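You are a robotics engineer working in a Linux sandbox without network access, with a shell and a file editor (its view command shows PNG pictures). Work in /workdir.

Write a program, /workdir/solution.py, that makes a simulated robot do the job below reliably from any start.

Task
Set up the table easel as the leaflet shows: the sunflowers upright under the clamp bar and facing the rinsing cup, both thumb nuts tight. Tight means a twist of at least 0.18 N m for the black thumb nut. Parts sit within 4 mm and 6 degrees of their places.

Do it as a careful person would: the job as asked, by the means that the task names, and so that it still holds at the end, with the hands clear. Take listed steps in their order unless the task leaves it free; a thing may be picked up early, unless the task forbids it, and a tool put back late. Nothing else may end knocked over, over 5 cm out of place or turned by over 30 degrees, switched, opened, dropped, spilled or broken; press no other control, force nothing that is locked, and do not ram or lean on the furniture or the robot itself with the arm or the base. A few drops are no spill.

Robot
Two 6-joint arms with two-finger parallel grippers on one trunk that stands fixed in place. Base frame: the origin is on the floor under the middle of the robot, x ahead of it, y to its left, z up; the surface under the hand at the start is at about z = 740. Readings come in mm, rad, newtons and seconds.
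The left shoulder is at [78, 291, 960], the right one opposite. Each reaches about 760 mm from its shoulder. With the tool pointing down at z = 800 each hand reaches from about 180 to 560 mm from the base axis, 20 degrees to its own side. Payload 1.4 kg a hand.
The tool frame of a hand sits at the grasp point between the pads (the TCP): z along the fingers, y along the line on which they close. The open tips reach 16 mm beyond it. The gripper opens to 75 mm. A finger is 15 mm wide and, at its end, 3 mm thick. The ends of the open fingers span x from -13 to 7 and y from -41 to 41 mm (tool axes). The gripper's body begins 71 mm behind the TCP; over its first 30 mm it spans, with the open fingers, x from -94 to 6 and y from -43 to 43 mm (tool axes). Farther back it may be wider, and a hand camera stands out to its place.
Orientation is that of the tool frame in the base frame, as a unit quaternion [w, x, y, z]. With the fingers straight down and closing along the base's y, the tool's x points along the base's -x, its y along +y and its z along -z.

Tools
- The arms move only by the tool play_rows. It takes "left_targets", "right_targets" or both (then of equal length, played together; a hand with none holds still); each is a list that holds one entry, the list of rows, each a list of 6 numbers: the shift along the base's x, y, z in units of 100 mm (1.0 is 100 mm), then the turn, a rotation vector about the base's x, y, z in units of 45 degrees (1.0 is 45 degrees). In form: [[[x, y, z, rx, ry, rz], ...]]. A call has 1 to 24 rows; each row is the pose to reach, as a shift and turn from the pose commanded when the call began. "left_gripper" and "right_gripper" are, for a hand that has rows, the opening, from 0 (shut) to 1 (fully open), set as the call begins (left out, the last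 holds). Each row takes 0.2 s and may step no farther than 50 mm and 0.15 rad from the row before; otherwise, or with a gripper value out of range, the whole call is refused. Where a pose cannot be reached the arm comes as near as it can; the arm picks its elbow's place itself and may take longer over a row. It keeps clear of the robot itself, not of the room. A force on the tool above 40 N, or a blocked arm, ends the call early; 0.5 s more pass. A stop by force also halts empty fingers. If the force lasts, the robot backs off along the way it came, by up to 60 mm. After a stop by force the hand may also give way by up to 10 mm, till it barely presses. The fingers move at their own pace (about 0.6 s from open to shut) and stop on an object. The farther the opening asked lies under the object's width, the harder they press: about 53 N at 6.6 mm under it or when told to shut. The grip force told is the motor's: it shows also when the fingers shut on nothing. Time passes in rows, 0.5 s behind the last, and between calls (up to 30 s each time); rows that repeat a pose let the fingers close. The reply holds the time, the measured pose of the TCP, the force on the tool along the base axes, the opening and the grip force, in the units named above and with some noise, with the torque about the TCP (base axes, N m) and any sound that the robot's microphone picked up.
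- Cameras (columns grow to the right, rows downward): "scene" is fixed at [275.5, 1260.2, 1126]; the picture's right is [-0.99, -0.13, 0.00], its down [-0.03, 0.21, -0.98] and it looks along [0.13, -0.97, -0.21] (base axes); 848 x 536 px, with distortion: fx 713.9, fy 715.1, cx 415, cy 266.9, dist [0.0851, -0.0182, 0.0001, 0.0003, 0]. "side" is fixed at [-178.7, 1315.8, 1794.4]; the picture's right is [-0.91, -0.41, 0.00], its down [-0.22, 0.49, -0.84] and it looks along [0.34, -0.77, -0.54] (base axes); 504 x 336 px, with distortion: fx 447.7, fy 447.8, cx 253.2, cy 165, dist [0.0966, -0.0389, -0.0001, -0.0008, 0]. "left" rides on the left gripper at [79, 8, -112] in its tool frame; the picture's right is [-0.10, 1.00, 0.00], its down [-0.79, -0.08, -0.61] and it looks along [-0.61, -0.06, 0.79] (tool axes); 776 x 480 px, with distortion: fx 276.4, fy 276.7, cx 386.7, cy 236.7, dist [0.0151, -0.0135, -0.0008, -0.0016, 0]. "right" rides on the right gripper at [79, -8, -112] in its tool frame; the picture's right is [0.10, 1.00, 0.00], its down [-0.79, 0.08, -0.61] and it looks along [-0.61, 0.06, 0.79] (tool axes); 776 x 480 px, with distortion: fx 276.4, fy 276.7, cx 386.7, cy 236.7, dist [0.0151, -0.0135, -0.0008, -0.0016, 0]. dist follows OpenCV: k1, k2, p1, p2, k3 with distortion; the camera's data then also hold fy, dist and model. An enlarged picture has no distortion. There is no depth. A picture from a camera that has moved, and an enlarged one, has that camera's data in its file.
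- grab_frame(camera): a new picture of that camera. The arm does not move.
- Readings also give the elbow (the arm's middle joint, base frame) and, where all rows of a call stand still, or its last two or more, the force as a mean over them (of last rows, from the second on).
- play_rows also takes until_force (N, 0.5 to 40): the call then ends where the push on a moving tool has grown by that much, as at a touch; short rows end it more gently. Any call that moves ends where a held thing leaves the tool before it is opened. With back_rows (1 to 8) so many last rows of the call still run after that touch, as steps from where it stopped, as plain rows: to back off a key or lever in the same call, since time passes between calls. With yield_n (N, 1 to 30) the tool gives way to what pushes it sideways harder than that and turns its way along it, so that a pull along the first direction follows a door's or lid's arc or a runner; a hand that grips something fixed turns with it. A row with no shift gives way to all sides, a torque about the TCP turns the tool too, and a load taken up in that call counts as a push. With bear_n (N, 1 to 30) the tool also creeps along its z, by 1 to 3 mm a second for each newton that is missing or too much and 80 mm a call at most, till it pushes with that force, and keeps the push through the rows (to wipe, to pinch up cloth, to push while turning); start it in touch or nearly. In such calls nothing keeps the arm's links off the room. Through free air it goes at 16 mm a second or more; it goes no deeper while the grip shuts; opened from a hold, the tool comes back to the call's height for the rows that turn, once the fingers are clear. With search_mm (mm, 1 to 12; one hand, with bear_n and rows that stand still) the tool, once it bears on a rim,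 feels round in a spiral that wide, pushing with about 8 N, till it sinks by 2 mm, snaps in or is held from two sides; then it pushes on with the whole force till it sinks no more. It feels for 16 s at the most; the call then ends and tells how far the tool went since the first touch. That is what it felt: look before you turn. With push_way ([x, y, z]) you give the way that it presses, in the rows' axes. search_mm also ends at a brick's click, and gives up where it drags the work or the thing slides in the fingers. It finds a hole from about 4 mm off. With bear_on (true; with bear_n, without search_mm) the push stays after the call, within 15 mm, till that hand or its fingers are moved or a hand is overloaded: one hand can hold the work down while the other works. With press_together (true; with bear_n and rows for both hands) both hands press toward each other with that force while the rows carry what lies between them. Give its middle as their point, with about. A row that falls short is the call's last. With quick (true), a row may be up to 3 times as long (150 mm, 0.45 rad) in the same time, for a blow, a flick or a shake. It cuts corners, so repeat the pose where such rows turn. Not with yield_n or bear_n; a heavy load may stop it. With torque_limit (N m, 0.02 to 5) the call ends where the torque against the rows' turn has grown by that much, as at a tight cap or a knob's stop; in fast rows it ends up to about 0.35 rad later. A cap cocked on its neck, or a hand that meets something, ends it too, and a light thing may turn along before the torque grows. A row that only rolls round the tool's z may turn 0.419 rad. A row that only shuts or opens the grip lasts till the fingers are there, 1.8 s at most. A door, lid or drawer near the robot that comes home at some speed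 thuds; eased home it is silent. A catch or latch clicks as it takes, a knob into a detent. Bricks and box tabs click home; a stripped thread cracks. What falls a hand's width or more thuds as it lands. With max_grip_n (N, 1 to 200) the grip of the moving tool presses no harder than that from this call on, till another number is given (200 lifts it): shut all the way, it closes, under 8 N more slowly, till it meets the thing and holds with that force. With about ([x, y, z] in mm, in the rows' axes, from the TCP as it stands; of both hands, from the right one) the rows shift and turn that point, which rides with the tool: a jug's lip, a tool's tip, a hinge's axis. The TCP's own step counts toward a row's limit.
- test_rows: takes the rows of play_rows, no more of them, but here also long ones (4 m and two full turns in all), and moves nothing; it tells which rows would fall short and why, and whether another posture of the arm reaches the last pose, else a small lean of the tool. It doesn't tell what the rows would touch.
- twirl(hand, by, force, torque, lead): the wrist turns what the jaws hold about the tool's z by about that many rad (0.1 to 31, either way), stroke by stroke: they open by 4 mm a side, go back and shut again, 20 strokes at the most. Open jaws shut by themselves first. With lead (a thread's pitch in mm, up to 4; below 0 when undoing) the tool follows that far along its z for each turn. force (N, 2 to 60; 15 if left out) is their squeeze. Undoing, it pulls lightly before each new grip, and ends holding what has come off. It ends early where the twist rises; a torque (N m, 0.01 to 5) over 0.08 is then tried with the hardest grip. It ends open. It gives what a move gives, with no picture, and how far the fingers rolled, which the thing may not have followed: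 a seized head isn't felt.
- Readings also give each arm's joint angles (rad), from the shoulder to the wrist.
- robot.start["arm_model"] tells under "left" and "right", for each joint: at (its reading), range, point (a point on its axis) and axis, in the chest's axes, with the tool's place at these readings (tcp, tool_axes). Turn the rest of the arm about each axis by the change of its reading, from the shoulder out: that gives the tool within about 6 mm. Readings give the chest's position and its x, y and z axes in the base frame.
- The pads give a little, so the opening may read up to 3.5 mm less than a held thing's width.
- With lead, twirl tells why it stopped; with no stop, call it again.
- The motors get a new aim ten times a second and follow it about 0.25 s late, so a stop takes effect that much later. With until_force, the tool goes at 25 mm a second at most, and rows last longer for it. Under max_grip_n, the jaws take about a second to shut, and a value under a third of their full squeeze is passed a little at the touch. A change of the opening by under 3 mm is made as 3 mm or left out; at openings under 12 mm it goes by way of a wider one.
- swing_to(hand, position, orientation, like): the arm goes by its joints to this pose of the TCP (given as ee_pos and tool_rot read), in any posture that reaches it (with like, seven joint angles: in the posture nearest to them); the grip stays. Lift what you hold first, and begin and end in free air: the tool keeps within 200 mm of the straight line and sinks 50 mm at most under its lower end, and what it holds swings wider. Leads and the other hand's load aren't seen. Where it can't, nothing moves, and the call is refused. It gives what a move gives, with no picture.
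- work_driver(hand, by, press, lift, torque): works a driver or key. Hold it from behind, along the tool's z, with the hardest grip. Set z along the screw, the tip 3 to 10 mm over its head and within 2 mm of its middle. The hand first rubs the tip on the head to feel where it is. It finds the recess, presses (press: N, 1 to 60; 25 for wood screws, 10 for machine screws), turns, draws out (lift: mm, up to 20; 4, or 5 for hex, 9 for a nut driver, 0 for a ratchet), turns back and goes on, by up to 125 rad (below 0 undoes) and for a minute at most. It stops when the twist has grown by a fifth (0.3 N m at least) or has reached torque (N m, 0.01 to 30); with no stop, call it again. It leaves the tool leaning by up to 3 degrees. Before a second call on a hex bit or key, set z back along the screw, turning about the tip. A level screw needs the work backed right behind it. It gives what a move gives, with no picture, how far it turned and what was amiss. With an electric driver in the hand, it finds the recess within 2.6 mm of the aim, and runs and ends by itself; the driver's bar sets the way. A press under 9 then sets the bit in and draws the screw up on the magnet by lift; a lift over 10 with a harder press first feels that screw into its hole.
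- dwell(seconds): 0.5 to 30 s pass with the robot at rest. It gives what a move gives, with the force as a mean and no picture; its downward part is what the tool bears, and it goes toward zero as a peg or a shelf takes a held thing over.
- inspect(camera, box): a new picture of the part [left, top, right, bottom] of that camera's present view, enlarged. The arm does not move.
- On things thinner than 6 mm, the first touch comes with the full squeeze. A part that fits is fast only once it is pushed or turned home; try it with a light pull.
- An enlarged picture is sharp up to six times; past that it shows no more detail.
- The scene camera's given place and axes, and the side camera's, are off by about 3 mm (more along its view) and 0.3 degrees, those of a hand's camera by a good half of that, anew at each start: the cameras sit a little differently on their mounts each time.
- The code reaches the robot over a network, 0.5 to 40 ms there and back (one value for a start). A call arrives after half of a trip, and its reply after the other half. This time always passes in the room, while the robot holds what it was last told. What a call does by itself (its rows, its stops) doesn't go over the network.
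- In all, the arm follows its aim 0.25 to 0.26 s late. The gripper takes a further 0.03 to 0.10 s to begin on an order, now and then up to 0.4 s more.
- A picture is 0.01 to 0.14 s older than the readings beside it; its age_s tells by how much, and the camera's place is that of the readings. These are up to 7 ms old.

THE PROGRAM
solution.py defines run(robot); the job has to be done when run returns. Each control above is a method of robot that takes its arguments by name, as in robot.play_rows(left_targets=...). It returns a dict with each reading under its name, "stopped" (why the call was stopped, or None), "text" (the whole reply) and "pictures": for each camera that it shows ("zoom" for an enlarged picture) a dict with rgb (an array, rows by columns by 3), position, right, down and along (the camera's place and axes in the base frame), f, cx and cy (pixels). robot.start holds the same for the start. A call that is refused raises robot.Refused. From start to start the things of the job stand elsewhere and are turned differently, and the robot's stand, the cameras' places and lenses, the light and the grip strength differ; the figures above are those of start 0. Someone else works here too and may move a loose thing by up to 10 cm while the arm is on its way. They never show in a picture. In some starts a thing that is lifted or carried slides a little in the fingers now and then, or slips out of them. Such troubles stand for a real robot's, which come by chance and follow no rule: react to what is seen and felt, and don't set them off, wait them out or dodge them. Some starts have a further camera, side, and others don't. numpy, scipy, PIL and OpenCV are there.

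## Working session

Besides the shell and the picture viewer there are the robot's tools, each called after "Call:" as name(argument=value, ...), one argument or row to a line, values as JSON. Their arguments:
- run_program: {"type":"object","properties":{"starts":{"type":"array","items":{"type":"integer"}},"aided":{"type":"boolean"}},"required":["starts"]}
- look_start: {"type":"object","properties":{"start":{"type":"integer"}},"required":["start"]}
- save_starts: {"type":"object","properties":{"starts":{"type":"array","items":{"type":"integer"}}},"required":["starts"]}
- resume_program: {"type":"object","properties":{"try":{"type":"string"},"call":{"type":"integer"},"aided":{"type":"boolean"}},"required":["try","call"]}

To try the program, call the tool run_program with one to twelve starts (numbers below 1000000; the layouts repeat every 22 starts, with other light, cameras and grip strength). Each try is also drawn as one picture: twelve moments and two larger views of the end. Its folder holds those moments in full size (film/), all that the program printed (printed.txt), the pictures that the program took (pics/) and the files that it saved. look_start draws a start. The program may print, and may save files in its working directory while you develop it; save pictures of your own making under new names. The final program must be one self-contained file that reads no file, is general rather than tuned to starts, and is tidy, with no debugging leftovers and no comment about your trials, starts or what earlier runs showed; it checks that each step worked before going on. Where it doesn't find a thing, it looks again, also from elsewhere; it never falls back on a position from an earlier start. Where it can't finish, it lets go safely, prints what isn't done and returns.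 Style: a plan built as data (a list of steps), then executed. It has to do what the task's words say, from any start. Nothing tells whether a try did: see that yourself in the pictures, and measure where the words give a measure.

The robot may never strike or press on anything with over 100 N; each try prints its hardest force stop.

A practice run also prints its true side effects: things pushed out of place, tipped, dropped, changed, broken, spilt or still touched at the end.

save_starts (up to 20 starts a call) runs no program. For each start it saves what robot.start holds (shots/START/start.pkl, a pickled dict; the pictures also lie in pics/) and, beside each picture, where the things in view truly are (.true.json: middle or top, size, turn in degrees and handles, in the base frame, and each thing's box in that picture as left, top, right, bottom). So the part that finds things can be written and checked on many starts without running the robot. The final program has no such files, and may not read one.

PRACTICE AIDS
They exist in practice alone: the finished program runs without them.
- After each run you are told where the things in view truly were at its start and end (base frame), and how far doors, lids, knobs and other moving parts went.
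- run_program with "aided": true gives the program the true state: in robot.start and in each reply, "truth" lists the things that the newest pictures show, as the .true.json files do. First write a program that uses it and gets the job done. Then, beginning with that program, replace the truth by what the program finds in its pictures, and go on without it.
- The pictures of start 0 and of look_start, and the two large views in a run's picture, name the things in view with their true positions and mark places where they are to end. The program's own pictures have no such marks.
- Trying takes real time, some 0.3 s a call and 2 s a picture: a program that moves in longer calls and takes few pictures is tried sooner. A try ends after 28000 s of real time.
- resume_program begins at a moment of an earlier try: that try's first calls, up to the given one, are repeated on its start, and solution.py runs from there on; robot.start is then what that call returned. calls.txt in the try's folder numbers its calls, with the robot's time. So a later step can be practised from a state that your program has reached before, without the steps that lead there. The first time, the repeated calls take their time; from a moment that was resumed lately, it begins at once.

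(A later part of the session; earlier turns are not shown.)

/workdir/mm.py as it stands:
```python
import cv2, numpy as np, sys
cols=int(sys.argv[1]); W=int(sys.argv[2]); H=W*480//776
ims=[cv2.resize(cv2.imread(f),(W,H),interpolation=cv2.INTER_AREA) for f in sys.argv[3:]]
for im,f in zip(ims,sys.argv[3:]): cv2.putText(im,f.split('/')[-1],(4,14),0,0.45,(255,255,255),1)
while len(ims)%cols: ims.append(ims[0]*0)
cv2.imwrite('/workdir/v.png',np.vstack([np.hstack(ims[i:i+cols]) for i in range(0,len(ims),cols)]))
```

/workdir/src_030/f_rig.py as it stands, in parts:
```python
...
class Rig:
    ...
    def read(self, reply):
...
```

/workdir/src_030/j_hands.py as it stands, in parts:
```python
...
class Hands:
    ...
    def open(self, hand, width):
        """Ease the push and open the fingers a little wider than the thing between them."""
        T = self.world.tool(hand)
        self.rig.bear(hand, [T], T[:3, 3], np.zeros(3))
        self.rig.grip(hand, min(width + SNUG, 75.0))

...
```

View /workdir/v.png

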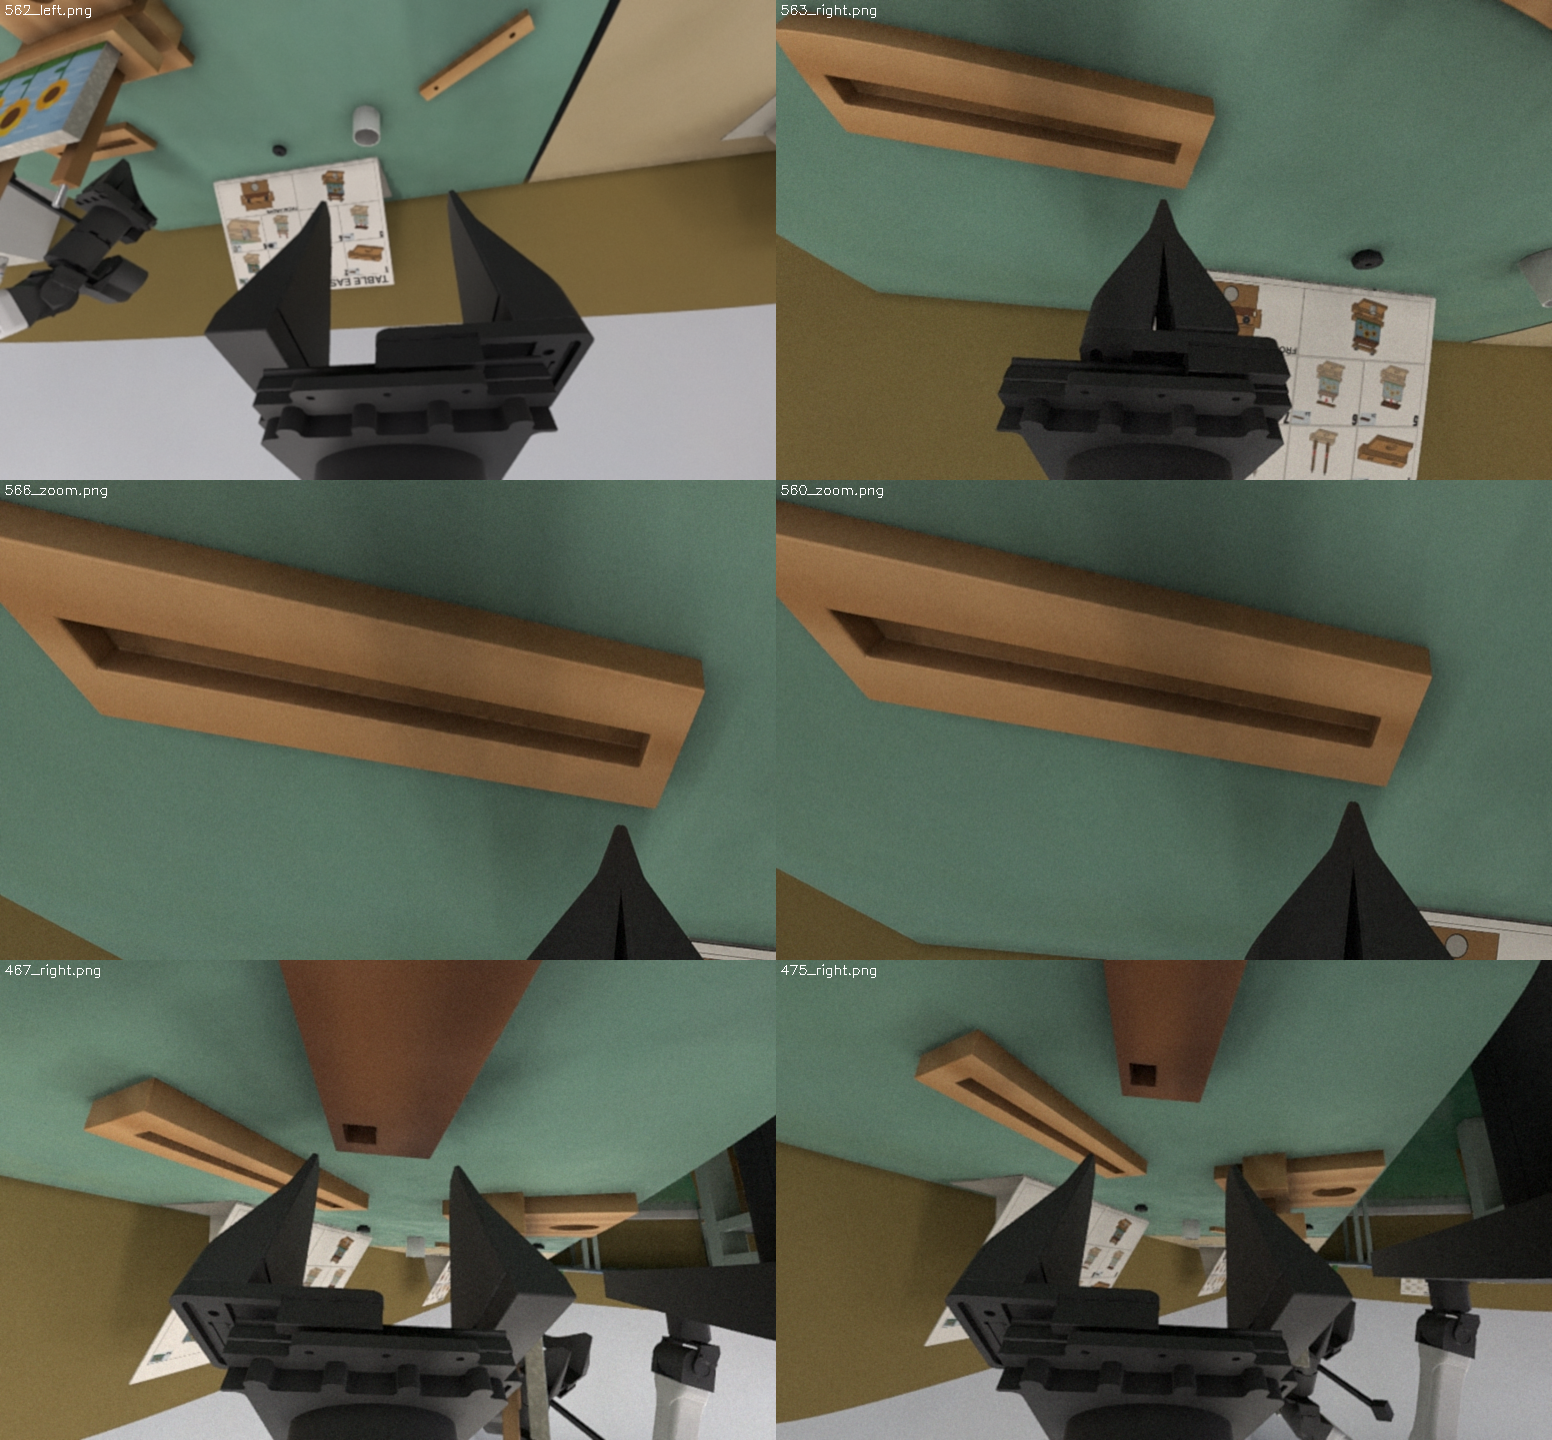

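```bash
cd /workdir; sed -n 272,332p runs/030_start109/log.txt | cut -c1-330; ls runs/030_start109/pics | grep png | tail -60 | tr '\n' ' '
```

```text
     see 228 left ledge:1.00 block:0.96 clamp:0.94 canvas:1.00
     see 229 scene foot:0.93 post1:0.88 post2:0.91 ledge:1.00 clamp:0.94
     see 231 left ledge:0.97 block:0.94 clamp:0.93 canvas:1.00
     settle 0.26 
     grip 0 -> 49.8 54.8N t 282.0
   shut 49.8 54.8
     see 236 left ledge:0.94 block:0.89 clamp:0.91 canvas:1.00
     see 237 scene foot:0.97 post1:0.92 post2:0.89 ledge:0.99 clamp:0.94
   inhand [-1.03 -0.01 -0.55] [-0.34  0.1  -0.11] foot [ 450.8 -119.2] 146.7 h -53.7 d [ 15.27 283.88] r [ -0.45  -3.76 -5
[237 284s 527r] bring left
  [238] play_rows stopped: stopped in row 8 (left hand): the held thing left the tool; the commanded pose is now the measured one
   STOPPED stopped in row 8 (left hand): the held thing left the tool; the commanded pose is now the measured one | aim [-60.  33.  55.  45.   5.  10.] is [-61.  40.  59.  36.  -0.   4.] raw [1.07, 0.698, 0.0, 1.023, 0.625, 1.562, 0.075] poses 11 | time: 286.6 left_ee_pos: [335.5, -212.2, 985.2] left_tool_rot: [0.323, 0.441, 0.8
   TRAIL 238 left [ 1.7 -7.2 -3.4  8.8  5.8  5.5] lead [0. 0. 0. 0. 0. 0.] q [-61.  40.  59.  36.  -0.   4.]
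     grip 64 -> 64.4 0.0N t 287.7
[239 288s 531r] lose ledge
slide the ledge down the uprights: the ledge slipped out of the fingers
[239 288s 531r] recover 0
     see 243 left foot:0.80 post1:0.90 post2:0.65 block:0.93 clamp:0.78 leaflet:0.47 canvas:0.98
     see 243 right block:0.93 clamp:0.90 leaflet:1.00 canvas:0.95
     see 243 scene foot:0.81 post1:0.64 post2:0.64 block:0.89 clamp:0.80 head:0.91 leaflet:0.80 canvas:0.95 cup:0.80 nut1:0.96 nut2:1.00
     see 243 side foot:0.76 post1:0.55 post2:0.54 block:0.80 head:0.33 leaflet:1.00 canvas:0.94 cup:0.54 nut1:0.82 nut2:0.77
   scanned: foot[465,-98,760]147 leaflet[798,-128,872]-89 canvas[581,-417,811]-129 block[581,-417,749]-129 ledge:? post1[501,-153,873]146 post2[401,-86,873]147 clamp[434,-420,749]-82 head[522,192,747]3 cup[659,289,765]-1 nut1[345,304,747]0 nut2[592,143,746]-1
     see 249 left foot:0.80 post1:0.93 post2:0.70 block:0.95 clamp:0.76 leaflet:0.45 canvas:0.98
     see 249 right block:0.93 clamp:0.87 leaflet:1.00 canvas:0.95
     see 249 scene foot:0.81 post1:0.63 post2:0.64 block:0.89 clamp:0.83 head:0.91 leaflet:0.80 canvas:0.95 cup:0.87 nut1:0.98 nut2:0.98
     see 249 side foot:0.77 post1:0.54 post2:0.58 block:0.78 head:0.33 leaflet:1.00 canvas:0.94 cup:0.54 nut1:0.79 nut2:0.77
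   scanned: foot[465,-98,760]147 leaflet[798,-128,872]-89 canvas[581,-417,811]-129 block[581,-417,749]-129 ledge:? post1[502,-153,873]146 post2[401,-86,873]147 clamp[434,-420,749]-82 head[522,193,747]3 cup[659,289,765]-1 nut1[345,304,747]0 nut2[593,143,746]-1
     see 259 left foot:0.84 post1:0.76 post2:0.82 block:0.87 clamp:0.89 head:0.63 leaflet:1.00 canvas:0.96 cup:0.89 nut2:0.75
     see 259 right foot:0.93 post1:0.71 post2:0.68 block:0.98 head:0.89 leaflet:0.82 canvas:0.96 cup:0.81
     see 259 scene foot:0.82 post1:0.64 post2:0.66 block:0.89 clamp:0.80 head:0.91 leaflet:0.83 canvas:0.93 cup:0.85 nut1:0.98 nut2:1.00
     see 259 side foot:0.82 post1:0.56 post2:0.58 block:0.78 clamp:0.68 head:0.30 leaflet:1.00 canvas:0.95 cup:0.60 nut1:0.79
   scanned: foot[465,-98,760]147 leaflet[798,-128,872]-89 canvas[581,-417,811]-129 block[581,-416,749]-129 ledge:? post1[502,-152,873]146 post2[401,-86,873]147 clamp[434,-420,749]-82 head[522,193,747]3 cup[659,289,765]-2 nut1[345,304,747]1 nut2[593,143,746]-1
     see 268 left foot:0.93 head:0.92 leaflet:1.00 cup:0.89 nut2:0.74
     see 268 right foot:0.94 post1:0.71 post2:0.80 block:0.89 clamp:1.00 leaflet:0.70 canvas:0.92 nut2:0.74
     see 268 scene foot:0.81 post1:0.63 post2:0.67 block:0.89 clamp:0.83 head:0.91 leaflet:0.81 canvas:0.93 cup:0.91 nut1:0.98 nut2:0.98
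     see 268 side foot:0.76 post1:0.56 post2:0.58 block:0.80 clamp:0.67 head:0.38 leaflet:1.00 canvas:0.98 cup:0.68 nut2:0.77
   scanned: foot[465,-98,760]147 leaflet[798,-128,872]-89 canvas[581,-417,811]-129 block[581,-416,749]-129 ledge:? post1[502,-152,873]146 post2[401,-86,873]147 clamp[434,-420,749]-82 head[522,193,747]3 cup[659,289,765]-2 nut1[346,304,747]1 nut2[593,143,746]-0
     see 277 left foot:0.83 post1:0.80 post2:0.94 block:0.90 clamp:0.94 head:0.71 leaflet:1.00 canvas:0.96 cup:0.90 nut2:0.95
     see 277 right foot:1.00 post1:0.81 post2:0.86 block:0.86 head:0.90 leaflet:0.84 canvas:1.00 cup:0.90 nut1:0.93 nut2:0.70
     see 277 scene foot:0.81 post1:0.64 post2:0.67 block:0.89 clamp:0.81 head:0.91 leaflet:0.83 canvas:0.95 cup:0.87 nut1:0.98 nut2:0.98
     see 277 side foot:0.77 post1:0.54 post2:0.59 block:0.76 clamp:0.67 head:0.34 leaflet:0.97 canvas:0.91 cup:0.60 nut1:0.79 nut2:0.77
     see 278 left ledge:0.31
     see 278 right 
     see 278 scene ledge:0.34
     see 278 side ledge:0.71
   scanned: foot[465,-98,760]147 leaflet[799,-127,872]-89 canvas[582,-416,811]-129 block[582,-416,749]-129 ledge[358,-287,749]100 post1[502,-152,873]146 post2[402,-86,873]147 clamp[434,-420,749]-82 head[522,193,747]3 cup[659,290,765]-2 nut1[346,305,747]1 nut2[593,143,746]-1
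   FOUND ledge [ 358. -287.  749.] x [-0.17  0.99 -0.01] up [-0.12 -0.01  0.99] TRUTH [([349.0, -285.0, 761.0], 100.0, 23)]
   FOUND ledge [ 358. -287.  749.] x [-0.17  0.99 -0.01] up [-0.12 -0.01  0.99] TRUTH [([349.0, -285.0, 761.0], 100.0, 23)]
   FOUND ledge [ 358. -287.  749.] x [-0.17  0.99 -0.01] up [-0.12 -0.01  0.99] TRUTH [([349.0, -285.0, 761.0], 100.0, 23)]
[278 319s 607r] SITE ([ 452. -119.  740.] 147) -> ([ 452. -119.  740.] 147) score -87.7 evals 41 ledge:-40.0 canvas:-1.1 clamp:-2.9 head:-0.8 nut1:-1.8 nut2:-0.9 cup:-0.2
slide the ledge down the uprights: found no way to take the ledge to its place
[278 319s 607r] recover 1
     see 282 left foot:0.82 post1:0.81 post2:0.93 ledge:0.32 block:0.83 clamp:0.93 head:0.75 leaflet:1.00 canvas:0.93 cup:0.87 nut2:0.92
     see 282 right foot:0.83 post1:0.82 post2:0.78 block:0.77 head:0.89 leaflet:1.00 canvas:0.78 cup:0.85 nut1:0.93 nut2:0.68
     see 282 scene foot:0.80 post1:0.64 post2:0.65 ledge:0.35 block:0.89 clamp:0.83 head:0.91 leaflet:0.82 canvas:0.95 cup:0.90 nut1:0.98 nut2:0.98
     see 282 side foot:0.80 post1:0.52 post2:0.57 ledge:0.88 block:0.76 clamp:0.70 head:0.35 leaflet:0.98 canvas:0.91 cup:0.63 nut1:0.79 nut2:0.77
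   scanned: foot[466,-97,760]147 leaflet[799,-127,872]-89 canvas[582,-416,811]-129 block[582,-416,749]-129 ledge[359,-288,748]100 post1[503,-152,873]146 post2[402,-85,873]147 clamp[435,-419,749]-82 head[522,193,747]3 cup[660,290,765]-2 nut1[346,305,747]1 nut2[593,144,746]-1
   FOUND ledge [ 359. -288.  748.] x [-0.17  0.99 -0.01] up [-0.14 -0.01  0.99] TRUTH [([349.0, -285.0, 761.0], 100.0, 23)]
   FOUND ledge [ 359. -288.  748.] x [-0.17  0.99 -0.01] up [-0.14 -0.01  0.99] TRUTH [([349.0, -285.0, 761.0], 100.0, 23)]
   FOUND ledge [ 359. -288.  748.] x [-0.17  0.99 -0.01] up [-0.14 -0.01  0.99] TRUTH [([349.0, -285.0, 761.0], 100.0, 23)]
[282 319s 632r] SITE ([ 452. -118.  740.] 147) -> ([ 452. -118.  740.] 147) score -90.0 evals 51 ledge:-40.0 canvas:-1.5 clamp:-3.0 head:-1.3 nut1:-1.7 nut2:-1.7 cup:-0.7
269_left.png 270_right.png 271_scene.png 272_side.png 273_zoom.png 274_zoom.png 275_left.png 276_right.png 277_scene.png 278_side.png 279_zoom.png 280_zoom.png 281_zoom.png 285_left.png 286_right.png 287_scene.png 288_side.png 289_zoom.png 290_zoom.png 291_zoom.png 294_left.png 295_right.png 296_scene.png 297_side.png 298_zoom.png 299_zoom.png 300_zoom.png 303_left.png 304_right.png 305_scene.png 306_side.png 307_zoom.png 308_left.png 310_right.png 311_scene.png 312_side.png 313_left.png 314_right.png 315_scene.png 316_side.png 317_left.png 318_right.png 319_scene.png 320_side.png 321_left.png 322_right.png 323_scene.png 324_side.png 325_left.png 327_right.png 328_scene.png 329_side.png 330_left.png 332_right.png 333_scene.png 334_side.png 335_left.png 337_right.png 338_scene.png 339_side.png 
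```

View /workdir/runs/030_start109/film.png

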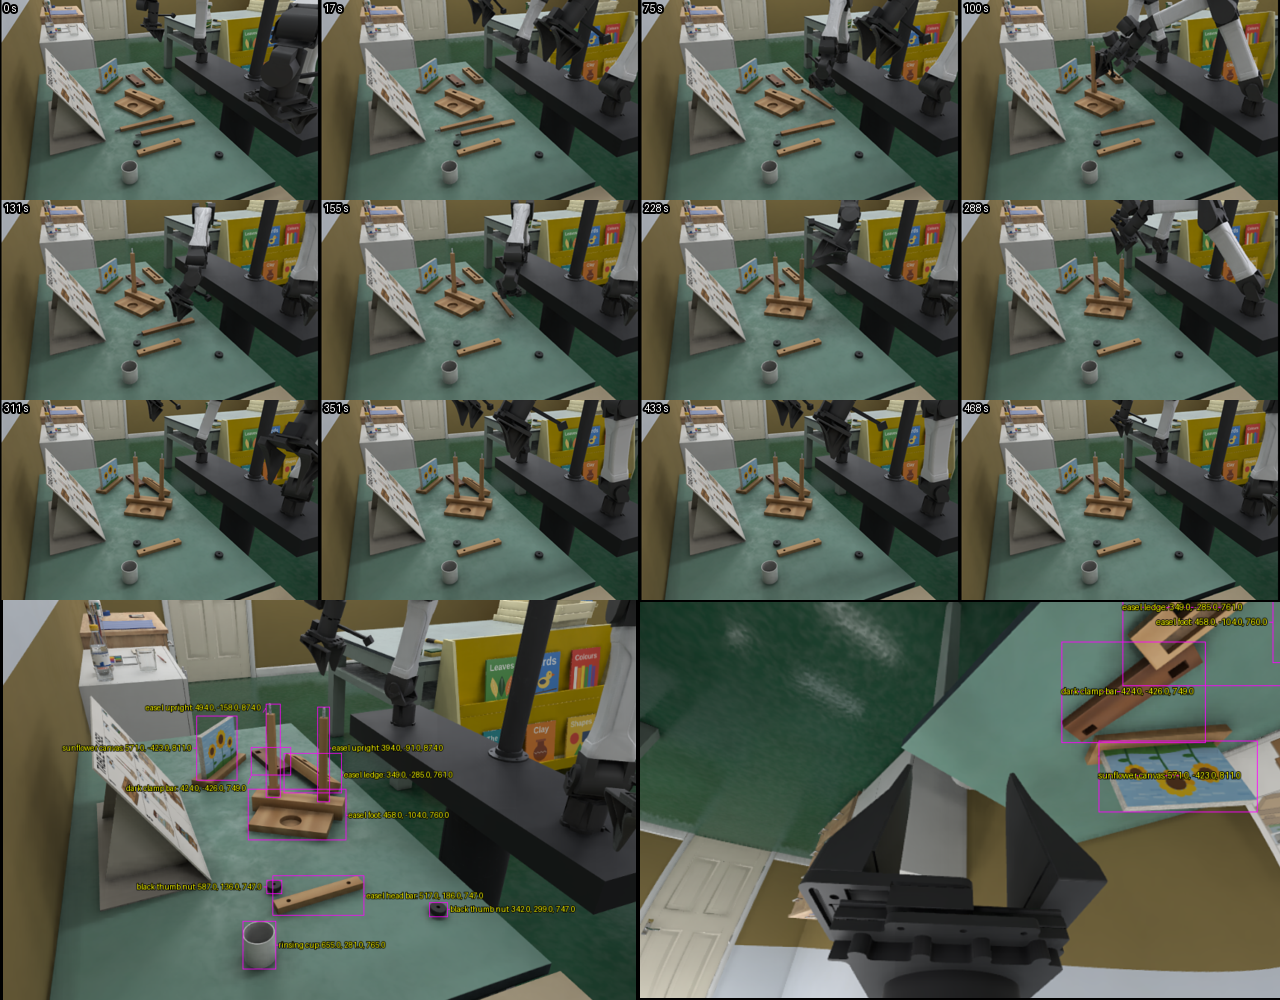

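```bash
cd /workdir; P=runs/030_start109/pics; python3 mm.py 2 700 $P/276_right.png $P/286_right.png $P/295_right.png $P/307_zoom.png $P/300_zoom.png $P/303_left.png
```

```text
(no output)
```

View /workdir/v.png

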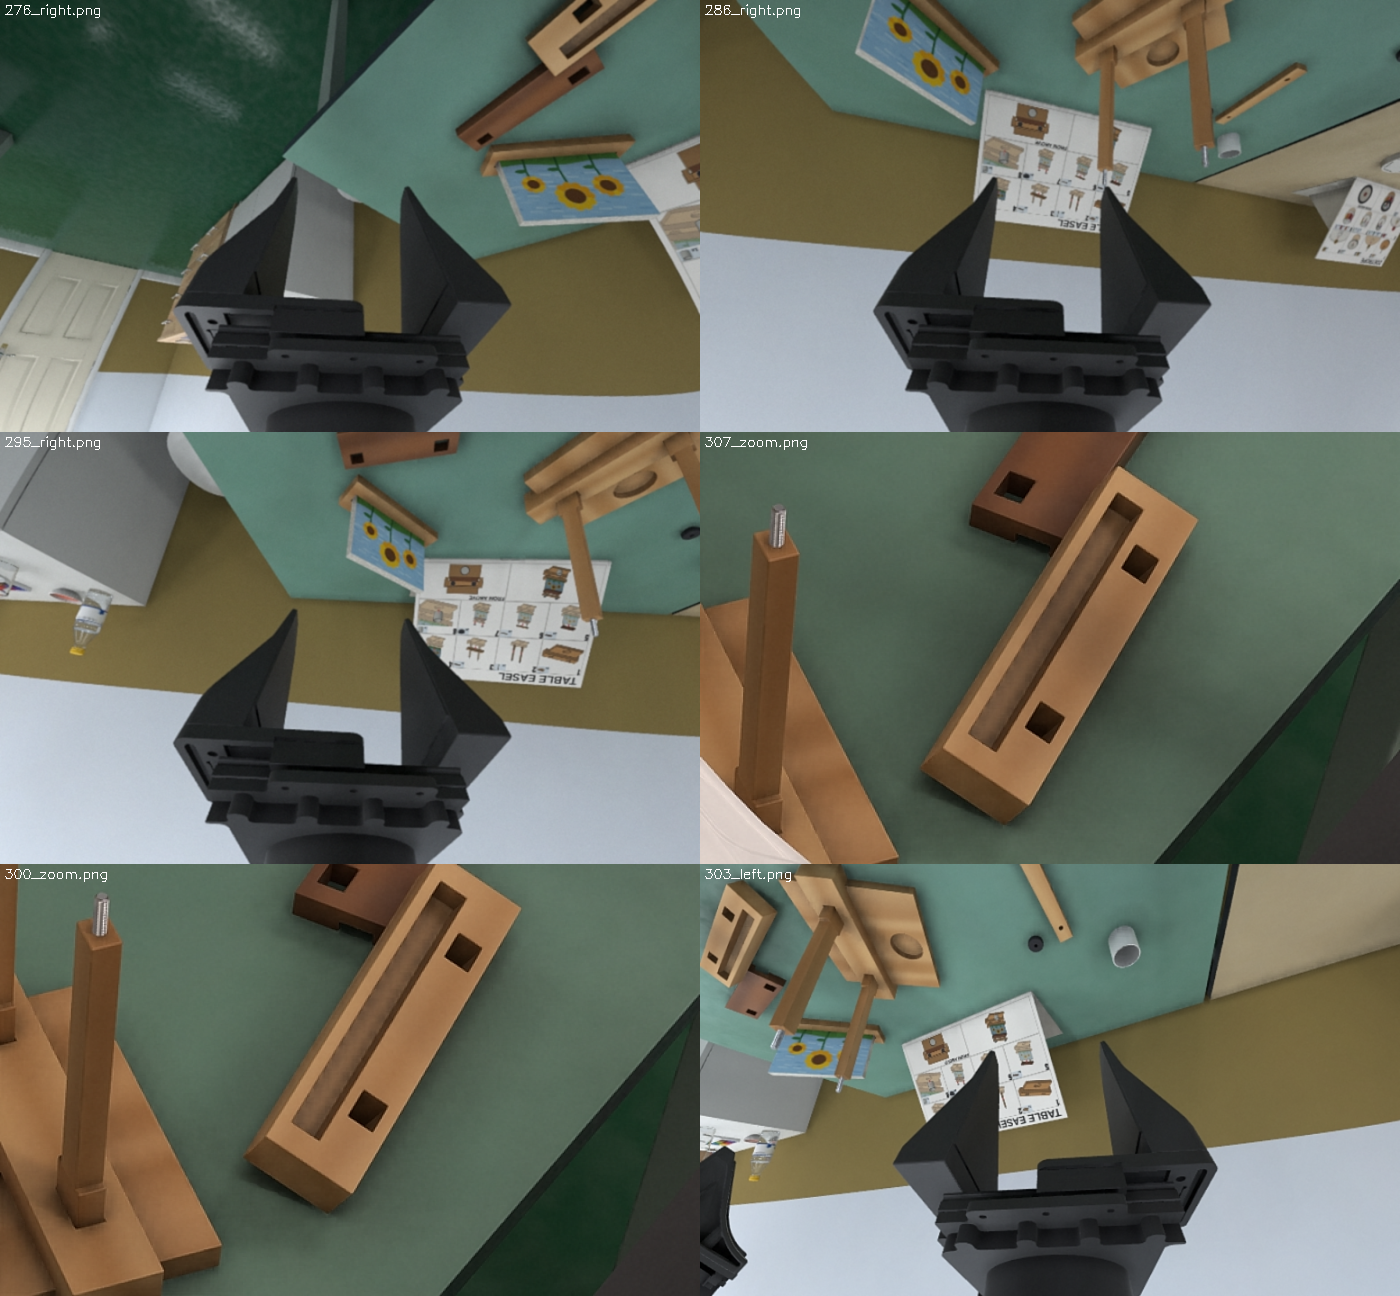

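```bash
cd /workdir; cat > t50.py <<'E'
import re,glob,collections
rows=[]
for f in sorted(glob.glob('runs/02[4-9]*/log.txt')+glob.glob('runs/030*/log.txt')):
    L=open(f).read().split('\n'); grp=collections.OrderedDict(); step=0
    for k,l in enumerate(L):
        if l.startswith('====='): step+=1
        m=re.match(r'\s+see (\d+) (\w+) ?(.*)',l)
        if m:
            grp.setdefault(int(m[1]),[]).append((m[2],dict((a,float(b)) for a,b in re.findall(r'(\w+):([\d.]+)',m[3]))))
        elif 'scanned:' in l:
            for n,g in grp.items():
                names=set(a for c,d in g for a in d)
                if len(g) in (3,4) and [c for c,d in g][:2]==['left','right'] and len(names-{'block'})<=1 and names:
                    p=sorted(names)[-1]; v=[d[p] for c,d in g if p in d]
                    rows.append((max(v),f[5:-8],n,step,p,[(c[:2],d[p]) for c,d in g if p in d]))
            grp.clear()
        elif not l.startswith('     '): grp.clear()
rows.sort()
print(len(rows))
for r in rows[:45]: print(r)
E
python3 t50.py; cat exp/dev.py | head -90
```

```text
399
(0.5, '030_start111', 443, 9, 'clamp', [('ri', 0.5), ('sc', 0.37), ('si', 0.42)])
(0.51, '030_start101', 427, 11, 'nut1', [('sc', 0.51), ('si', 0.2)])
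(0.54, '030_start111', 483, 9, 'clamp', [('le', 0.54), ('ri', 0.51), ('sc', 0.54), ('si', 0.45)])
(0.54, '030_start111', 523, 9, 'clamp', [('le', 0.53), ('ri', 0.54), ('sc', 0.5), ('si', 0.42)])
(0.56, '030_start111', 451, 9, 'clamp', [('ri', 0.52), ('sc', 0.56), ('si', 0.39)])
(0.56, '030_start111', 491, 9, 'clamp', [('le', 0.26), ('ri', 0.56), ('sc', 0.51), ('si', 0.16)])
(0.58, '030_start111', 499, 9, 'clamp', [('le', 0.58), ('ri', 0.56), ('sc', 0.53), ('si', 0.39)])
(0.58, '030_start111', 531, 9, 'clamp', [('le', 0.58), ('ri', 0.51), ('sc', 0.53), ('si', 0.4)])
(0.59, '030_start111', 475, 9, 'clamp', [('le', 0.54), ('ri', 0.59), ('sc', 0.46), ('si', 0.44)])
(0.6, '030_start106', 12, 1, 'head', [('sc', 0.6), ('si', 0.53)])
(0.63, '030_start104', 719, 12, 'nut2', [('le', 0.28), ('sc', 0.63), ('si', 0.31)])
(0.67, '030_start104', 15, 1, 'nut2', [('le', 0.52), ('ri', 0.65), ('sc', 0.67), ('si', 0.58)])
(0.68, '024_start26', 15, 1, 'nut2', [('le', 0.42), ('ri', 0.59), ('sc', 0.68), ('si', 0.64)])
(0.68, '028_start38', 15, 1, 'nut2', [('ri', 0.67), ('sc', 0.68), ('si', 0.65)])
(0.71, '030_start109', 278, 7, 'ledge', [('le', 0.31), ('sc', 0.34), ('si', 0.71)])
(0.72, '030_start108', 653, 12, 'nut2', [('le', 0.72), ('si', 0.22)])
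(0.74, '030_start103', 479, 11, 'nut1', [('ri', 0.74), ('sc', 0.64), ('si', 0.71)])
(0.74, '030_start111', 15, 1, 'nut2', [('ri', 0.74), ('sc', 0.69), ('si', 0.63)])
(0.75, '030_start103', 15, 1, 'nut2', [('le', 0.67), ('ri', 0.75), ('sc', 0.68), ('si', 0.74)])
(0.76, '030_start104', 342, 9, 'clamp', [('ri', 0.73), ('sc', 0.76), ('si', 0.73)])
(0.77, '030_start106', 13, 1, 'cup', [('ri', 0.74), ('sc', 0.77), ('si', 0.34)])
(0.78, '024_start24', 14, 1, 'nut2', [('sc', 0.78)])
(0.78, '028_start45', 15, 1, 'nut2', [('ri', 0.78), ('sc', 0.64), ('si', 0.61)])
(0.78, '030_start104', 14, 1, 'nut1', [('le', 0.72), ('ri', 0.71), ('sc', 0.78), ('si', 0.6)])
(0.79, '024_start29', 10, 1, 'post2', [('le', 0.6), ('ri', 0.79), ('sc', 0.55), ('si', 0.5)])
(0.79, '028_start44', 13, 1, 'cup', [('le', 0.79), ('sc', 0.73), ('si', 0.43)])
(0.79, '030_start102', 15, 1, 'nut2', [('ri', 0.77), ('sc', 0.67), ('si', 0.79)])
(0.79, '030_start103', 13, 1, 'cup', [('le', 0.67), ('ri', 0.79), ('sc', 0.71), ('si', 0.54)])
(0.8, '024_start26', 14, 1, 'nut1', [('le', 0.78), ('ri', 0.72), ('sc', 0.8), ('si', 0.56)])
(0.8, '030_start100', 62, 4, 'cup', [('sc', 0.8), ('si', 0.72)])
(0.8, '030_start102', 14, 1, 'nut1', [('le', 0.63), ('ri', 0.8), ('sc', 0.59), ('si', 0.66)])
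(0.81, '024_start35', 13, 1, 'cup', [('le', 0.81), ('sc', 0.71), ('si', 0.8)])
(0.81, '030_start110', 13, 1, 'cup', [('sc', 0.8), ('si', 0.81)])
(0.82, '030_start111', 8, 1, 'ledge', [('le', 0.82), ('sc', 0.76), ('si', 0.71)])
(0.83, '024_start32', 14, 1, 'nut2', [('le', 0.75), ('ri', 0.7), ('sc', 0.83)])
(0.83, '028_start45', 8, 1, 'ledge', [('le', 0.82), ('sc', 0.79), ('si', 0.83)])
(0.83, '030_start106', 9, 1, 'post1', [('le', 0.82), ('ri', 0.83), ('sc', 0.7)])
(0.84, '024_start28', 8, 1, 'post1', [('le', 0.82), ('ri', 0.84), ('sc', 0.8)])
(0.84, '024_start28', 12, 1, 'cup', [('le', 0.84), ('ri', 0.77), ('sc', 0.73)])
(0.84, '024_start29', 309, 9, 'clamp', [('ri', 0.84), ('sc', 0.72), ('si', 0.68)])
(0.84, '024_start32', 12, 1, 'cup', [('le', 0.84), ('sc', 0.73)])
(0.84, '030_start102', 9, 1, 'post1', [('le', 0.83), ('ri', 0.83), ('sc', 0.84), ('si', 0.5)])
(0.85, '024_start26', 12, 1, 'head', [('le', 0.79), ('ri', 0.85), ('sc', 0.18), ('si', 0.46)])
(0.85, '028_start37', 16, 1, 'nut2', [('le', 0.85), ('sc', 0.64), ('si', 0.78)])
(0.85, '028_start38', 14, 1, 'nut1', [('ri', 0.59), ('sc', 0.85), ('si', 0.59)])
import pickle, time
np.set_printoptions(precision=2, suppress=True, linewidth=170)
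class Spy:
    def __init__(s, robot, n=0):
        s._r, s.start, s.n, s.truth, s.last = robot, robot.start, n, {}, None
    def __getattr__(s, k):
        f = getattr(s._r, k)
        if not callable(f) or k == 'Refused': return f
        def call(**kw):
            r = f(**kw); s.n += 1; s.last = r
            if r.get('truth'): s.truth = r['truth']
            if r.get('stopped'): print(f'  [{s.n}] {k} stopped:', r['stopped'])
            return r
        return call
def save_state(rig, name, extra=None):
    w = rig.world
    d = dict(x=w.x, P=w.P, q=w.q, play=w.play, mount=w.mount, opening=w.opening, n=rig.robot.n, extra=extra,
             lens={k: {a: b for a, b in v.__dict__.items() if a not in ('rgb', 'smooth')} for k, v in w.lens.items()},
             parts={k: {**{a: b for a, b in p.__dict__.items() if a not in ('shape', 'parent')}, 'parent': ('P', p.parent.name) if isinstance(p.parent, Part) else p.parent} for k, p in w.parts.items()},
             drives={h: dict(d.__dict__) for h, d in rig.drives.items()}, wextra={k: v for k, v in w.__dict__.items() if k in ('table',)})
    pickle.dump(d, open(name + '.pkl', 'wb')); print(f'## saved {name} at call {rig.robot.n}')
def load_state(robot, path):
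    d = pickle.load(open(path, 'rb'))
    w = World(pickle.load(open('/workdir/shots/0/start.pkl', 'rb')))
    for k in ('x', 'P', 'q', 'play', 'mount', 'opening'): setattr(w, k, d[k])
    w.__dict__.update(d.get('wextra', {}))
    w.lens = {}
    for k, v in d['lens'].items():
        w.lens[k] = View.__new__(View); w.lens[k].__dict__.update(v)
    for k, v in d['parts'].items():
        w.parts[k].__dict__.update(v)
        if isinstance(v['parent'], tuple): w.parts[k].parent = w.parts[v['parent'][1]]
    rig = Rig(Spy(robot, d['n']), w)
    for h, v in d['drives'].items(): rig.drives[h].__dict__.update(v)
    return rig, d['extra']
def shot(rig, cam, points, name, parts=None, learn=True):
    w = rig.world
    box = None if points is None else w.lens[cam].box(apply(inv(w.camera(cam)), np.array(points, float)))
    if points is not None and box is None: print('  not in view', cam, name); return
    v = rig.picture(cam, box); r = w.see(v, cam, parts) if learn else {}
    cv2.imwrite(f'o_{name}.png', overlay(w, v, cam)); cv2.imwrite(f'r_{name}.png', v.rgb[:, :, ::-1])
    print('  shot', name, cam, {k: round(f.found, 2) for k, f in r.items()})
    return r
def cube(c, r): return np.array(c) + r * np.vstack([np.eye(3), -np.eye(3)])
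def rel(w, a, b, point=(0, 0, 0)):
    T = inv(w.place(b)) @ w.place(a); s = np.sqrt(np.diag(w.spread(a, b, apply(w.place(a), point))))
    return f'{apply(T, point)} rot {rotvec(T[:3, :3]) / DEG} sd {s[:3]} {s[3:] / DEG}'
def feel(rig, h):
    r = rig.reply; return f"F {np.array(r[h + '_contact_force'])} M {np.array(r[h + '_ft_torque'])} w {r[h + '_width']} g {r[h + '_grasp_force']} t {r['time']}"
def goto(rig, h, T, **kw):
    w = rig.world; p = w.held(h); t = time.time()
    sp = Space(w, h, w.opening[h], [(p.shape, p.local)] if p else [])
    q = w.joints(h, T)
    assert slack(q) > 0, (h, q / DEG)
    way = sp.route(w.q[h], q)
    print(f'  route {h} {None if way is None else len(way)} {time.time() - t:.2f}s clear {sp.clearance(np.array([w.q[h], q]))}')
    assert way is not None
    return rig.follow(h, way[1:], **kw)
def aimcam(w, h, eye, target):
    best = None
    for a in np.arange(0, 2 * math.pi, 0.1):
        z = unit(np.array(target, float) - eye); x = unit(np.cross(z, EZ)); R = np.column_stack([x, np.cross(z, x), z]) @ rot(EZ * a) @ rot(-EX * 0.35)
        T = pose(eye, R) @ inv(w.mount[h]); q = w.joints(h, T); s = min(slack(q), 0.3) - 0.02 * abs(wrap(a))
        if best is None or s > best[0]: best = (s, T)
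    return best[1]
_load_state = load_state
def load_state(robot, path):
    rig, extra = _load_state(robot, path)
    if type(robot).__name__ == 'Mock': robot.adopt(rig)
    return rig, extra
def _spread(self, a, b, point):
    J = np.linalg.solve(carry(pose(point)), self.sensitivity(a) - self.sensitivity(b))
    return J @ self.P @ J.T
World.spread = _spread
```

```bash
cd /workdir; sed -n 503,545p runs/030_start101/log.txt | cut -c1-200; cat > t51.py <<'E'
import sys,re,glob,os
# call number -> picture file, by order of picture-taking calls
run=sys.argv[1]; a,b=int(sys.argv[2]),int(sys.argv[3])
calls=[l.split() for l in open(f'runs/{run}/calls.txt')]
pc=[int(c[0]) for c in calls if c[-1] in('grab_frame','inspect')]
pics=sorted(glob.glob(f'runs/{run}/pics/*.png'),key=lambda f:int(os.path.basename(f).split('_')[0]))
pics=[p for p in pics if not os.path.basename(p).startswith('000')]
print(len(pc),len(pics),file=sys.stderr)
print(' '.join(p for c,p in zip(pc,pics) if a<=c<=b))
E
python3 t51.py 030_start101 430 450
```

```text
     see 417 right nut1:0.99
     see 418 scene nut1:1.00
   inhand [-0.25 -0.01 -2.21] [-0.12  0.02  0.07] foot [ 465.55 -194.28] -31.8 h -225.2 d [-261.74  321.93] r [-1.4   0.29 3
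[418 447s 696r] bring right
   DROP nut1 at [399. 210. 823.] up [0.01 0.01 1.  ]
     grip 0 -> 0.0 13.5N t 452.2
     grip 42 -> 42.0 0.0N t 453.1
[422 453s 700r] lose nut1
tighten the first thumb nut: the nut slipped out of the fingers
[422 453s 700r] recover 0
     see 426 left 
     see 426 right cup:0.93 nut2:0.90
     see 426 scene foot:0.93 post1:0.81 post2:0.88 ledge:0.78 block:0.96 clamp:0.99 head:0.96 leaflet:0.63 canvas:0.95
     see 426 side foot:0.59 post1:0.46 post2:0.66 ledge:0.51 block:0.33 clamp:0.51 head:0.75 leaflet:0.77 canvas:0.88 cup:0.69
     see 427 left 
     see 427 right 
     see 427 scene nut1:0.51
     see 427 side nut1:0.20
   scanned: foot[452,-215,760]-32 leaflet[706,-286,872]-90 canvas[454,-215,883]-32 block[508,-475,749]-93 ledge[460,-205,819]-32 post1[414,-164,874]-32 post2[516,-228,874]-32 clamp[458,-207,949]-32 he
   FOUND nut1 [362. 175. 747.] x [ 1.   -0.   -0.01] up [0.01 0.02 1.  ] TRUTH [([365.0, 187.0, 747.0], -83.0, 180), ([257.0, 285.0, 747.0], -3.0, 0)]
   FOUND nut1 [362. 175. 747.] x [ 1.   -0.   -0.01] up [0.01 0.02 1.  ] TRUTH [([365.0, 187.0, 747.0], -83.0, 180), ([257.0, 285.0, 747.0], -3.0, 0)]
[427 453s 705r] grasp nut1 <right pad [-0.  0. 14.] z [ 0.1  0.5 -0.9] tilt 0 s -0.7>
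     see 429 right nut1:0.53
     see 430 scene nut1:0.68
     see 430 right nut1:0.72
     see 430 scene nut1:0.66
     see 430 scene nut1:0.67
     see 430 right nut1:0.53
     see 430 right nut1:0.74
     see 430 scene nut1:0.66
     see 430 scene nut1:0.67
     see 430 right nut1:0.50
     DOUBT 430 nut1 0.68/61 -> 0.72/70 False moved 11.4
     see 432 right nut1:0.70 nut2:0.23
     see 432 right nut1:0.70 nut2:0.81
     see 432 right nut1:0.70 nut2:0.81
     see 432 right nut1:0.69 nut2:0.81
     see 432 right nut1:0.69 nut2:0.81
     DOUBT 432 nut1 0.70/31 -> 0.70/31 False moved 0.0
     settle 0.50 
     grip 0 -> 26.7 27.6N t 460.6
   shut 26.7 27.6
     see 436 right nut1:0.80
runs/030_start101/pics/469_zoom.png runs/030_start101/pics/471_zoom.png runs/030_start101/pics/475_zoom.png runs/030_start101/pics/476_zoom.png runs/030_start101/pics/480_zoom.png runs/030_start101/pics/481_zoom.png runs/030_start101/pics/482_zoom.png runs/030_start101/pics/483_zoom.png runs/030_start101/pics/485_zoom.png runs/030_start101/pics/486_zoom.png runs/030_start101/pics/487_zoom.png runs/030_start101/pics/488_zoom.png393 393
```

```bash
cd /workdir; python3 mm.py 4 380 $(python3 t51.py 030_start101 427 450 | cut -d' ' -f1-16)
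```

```text
393 393
```

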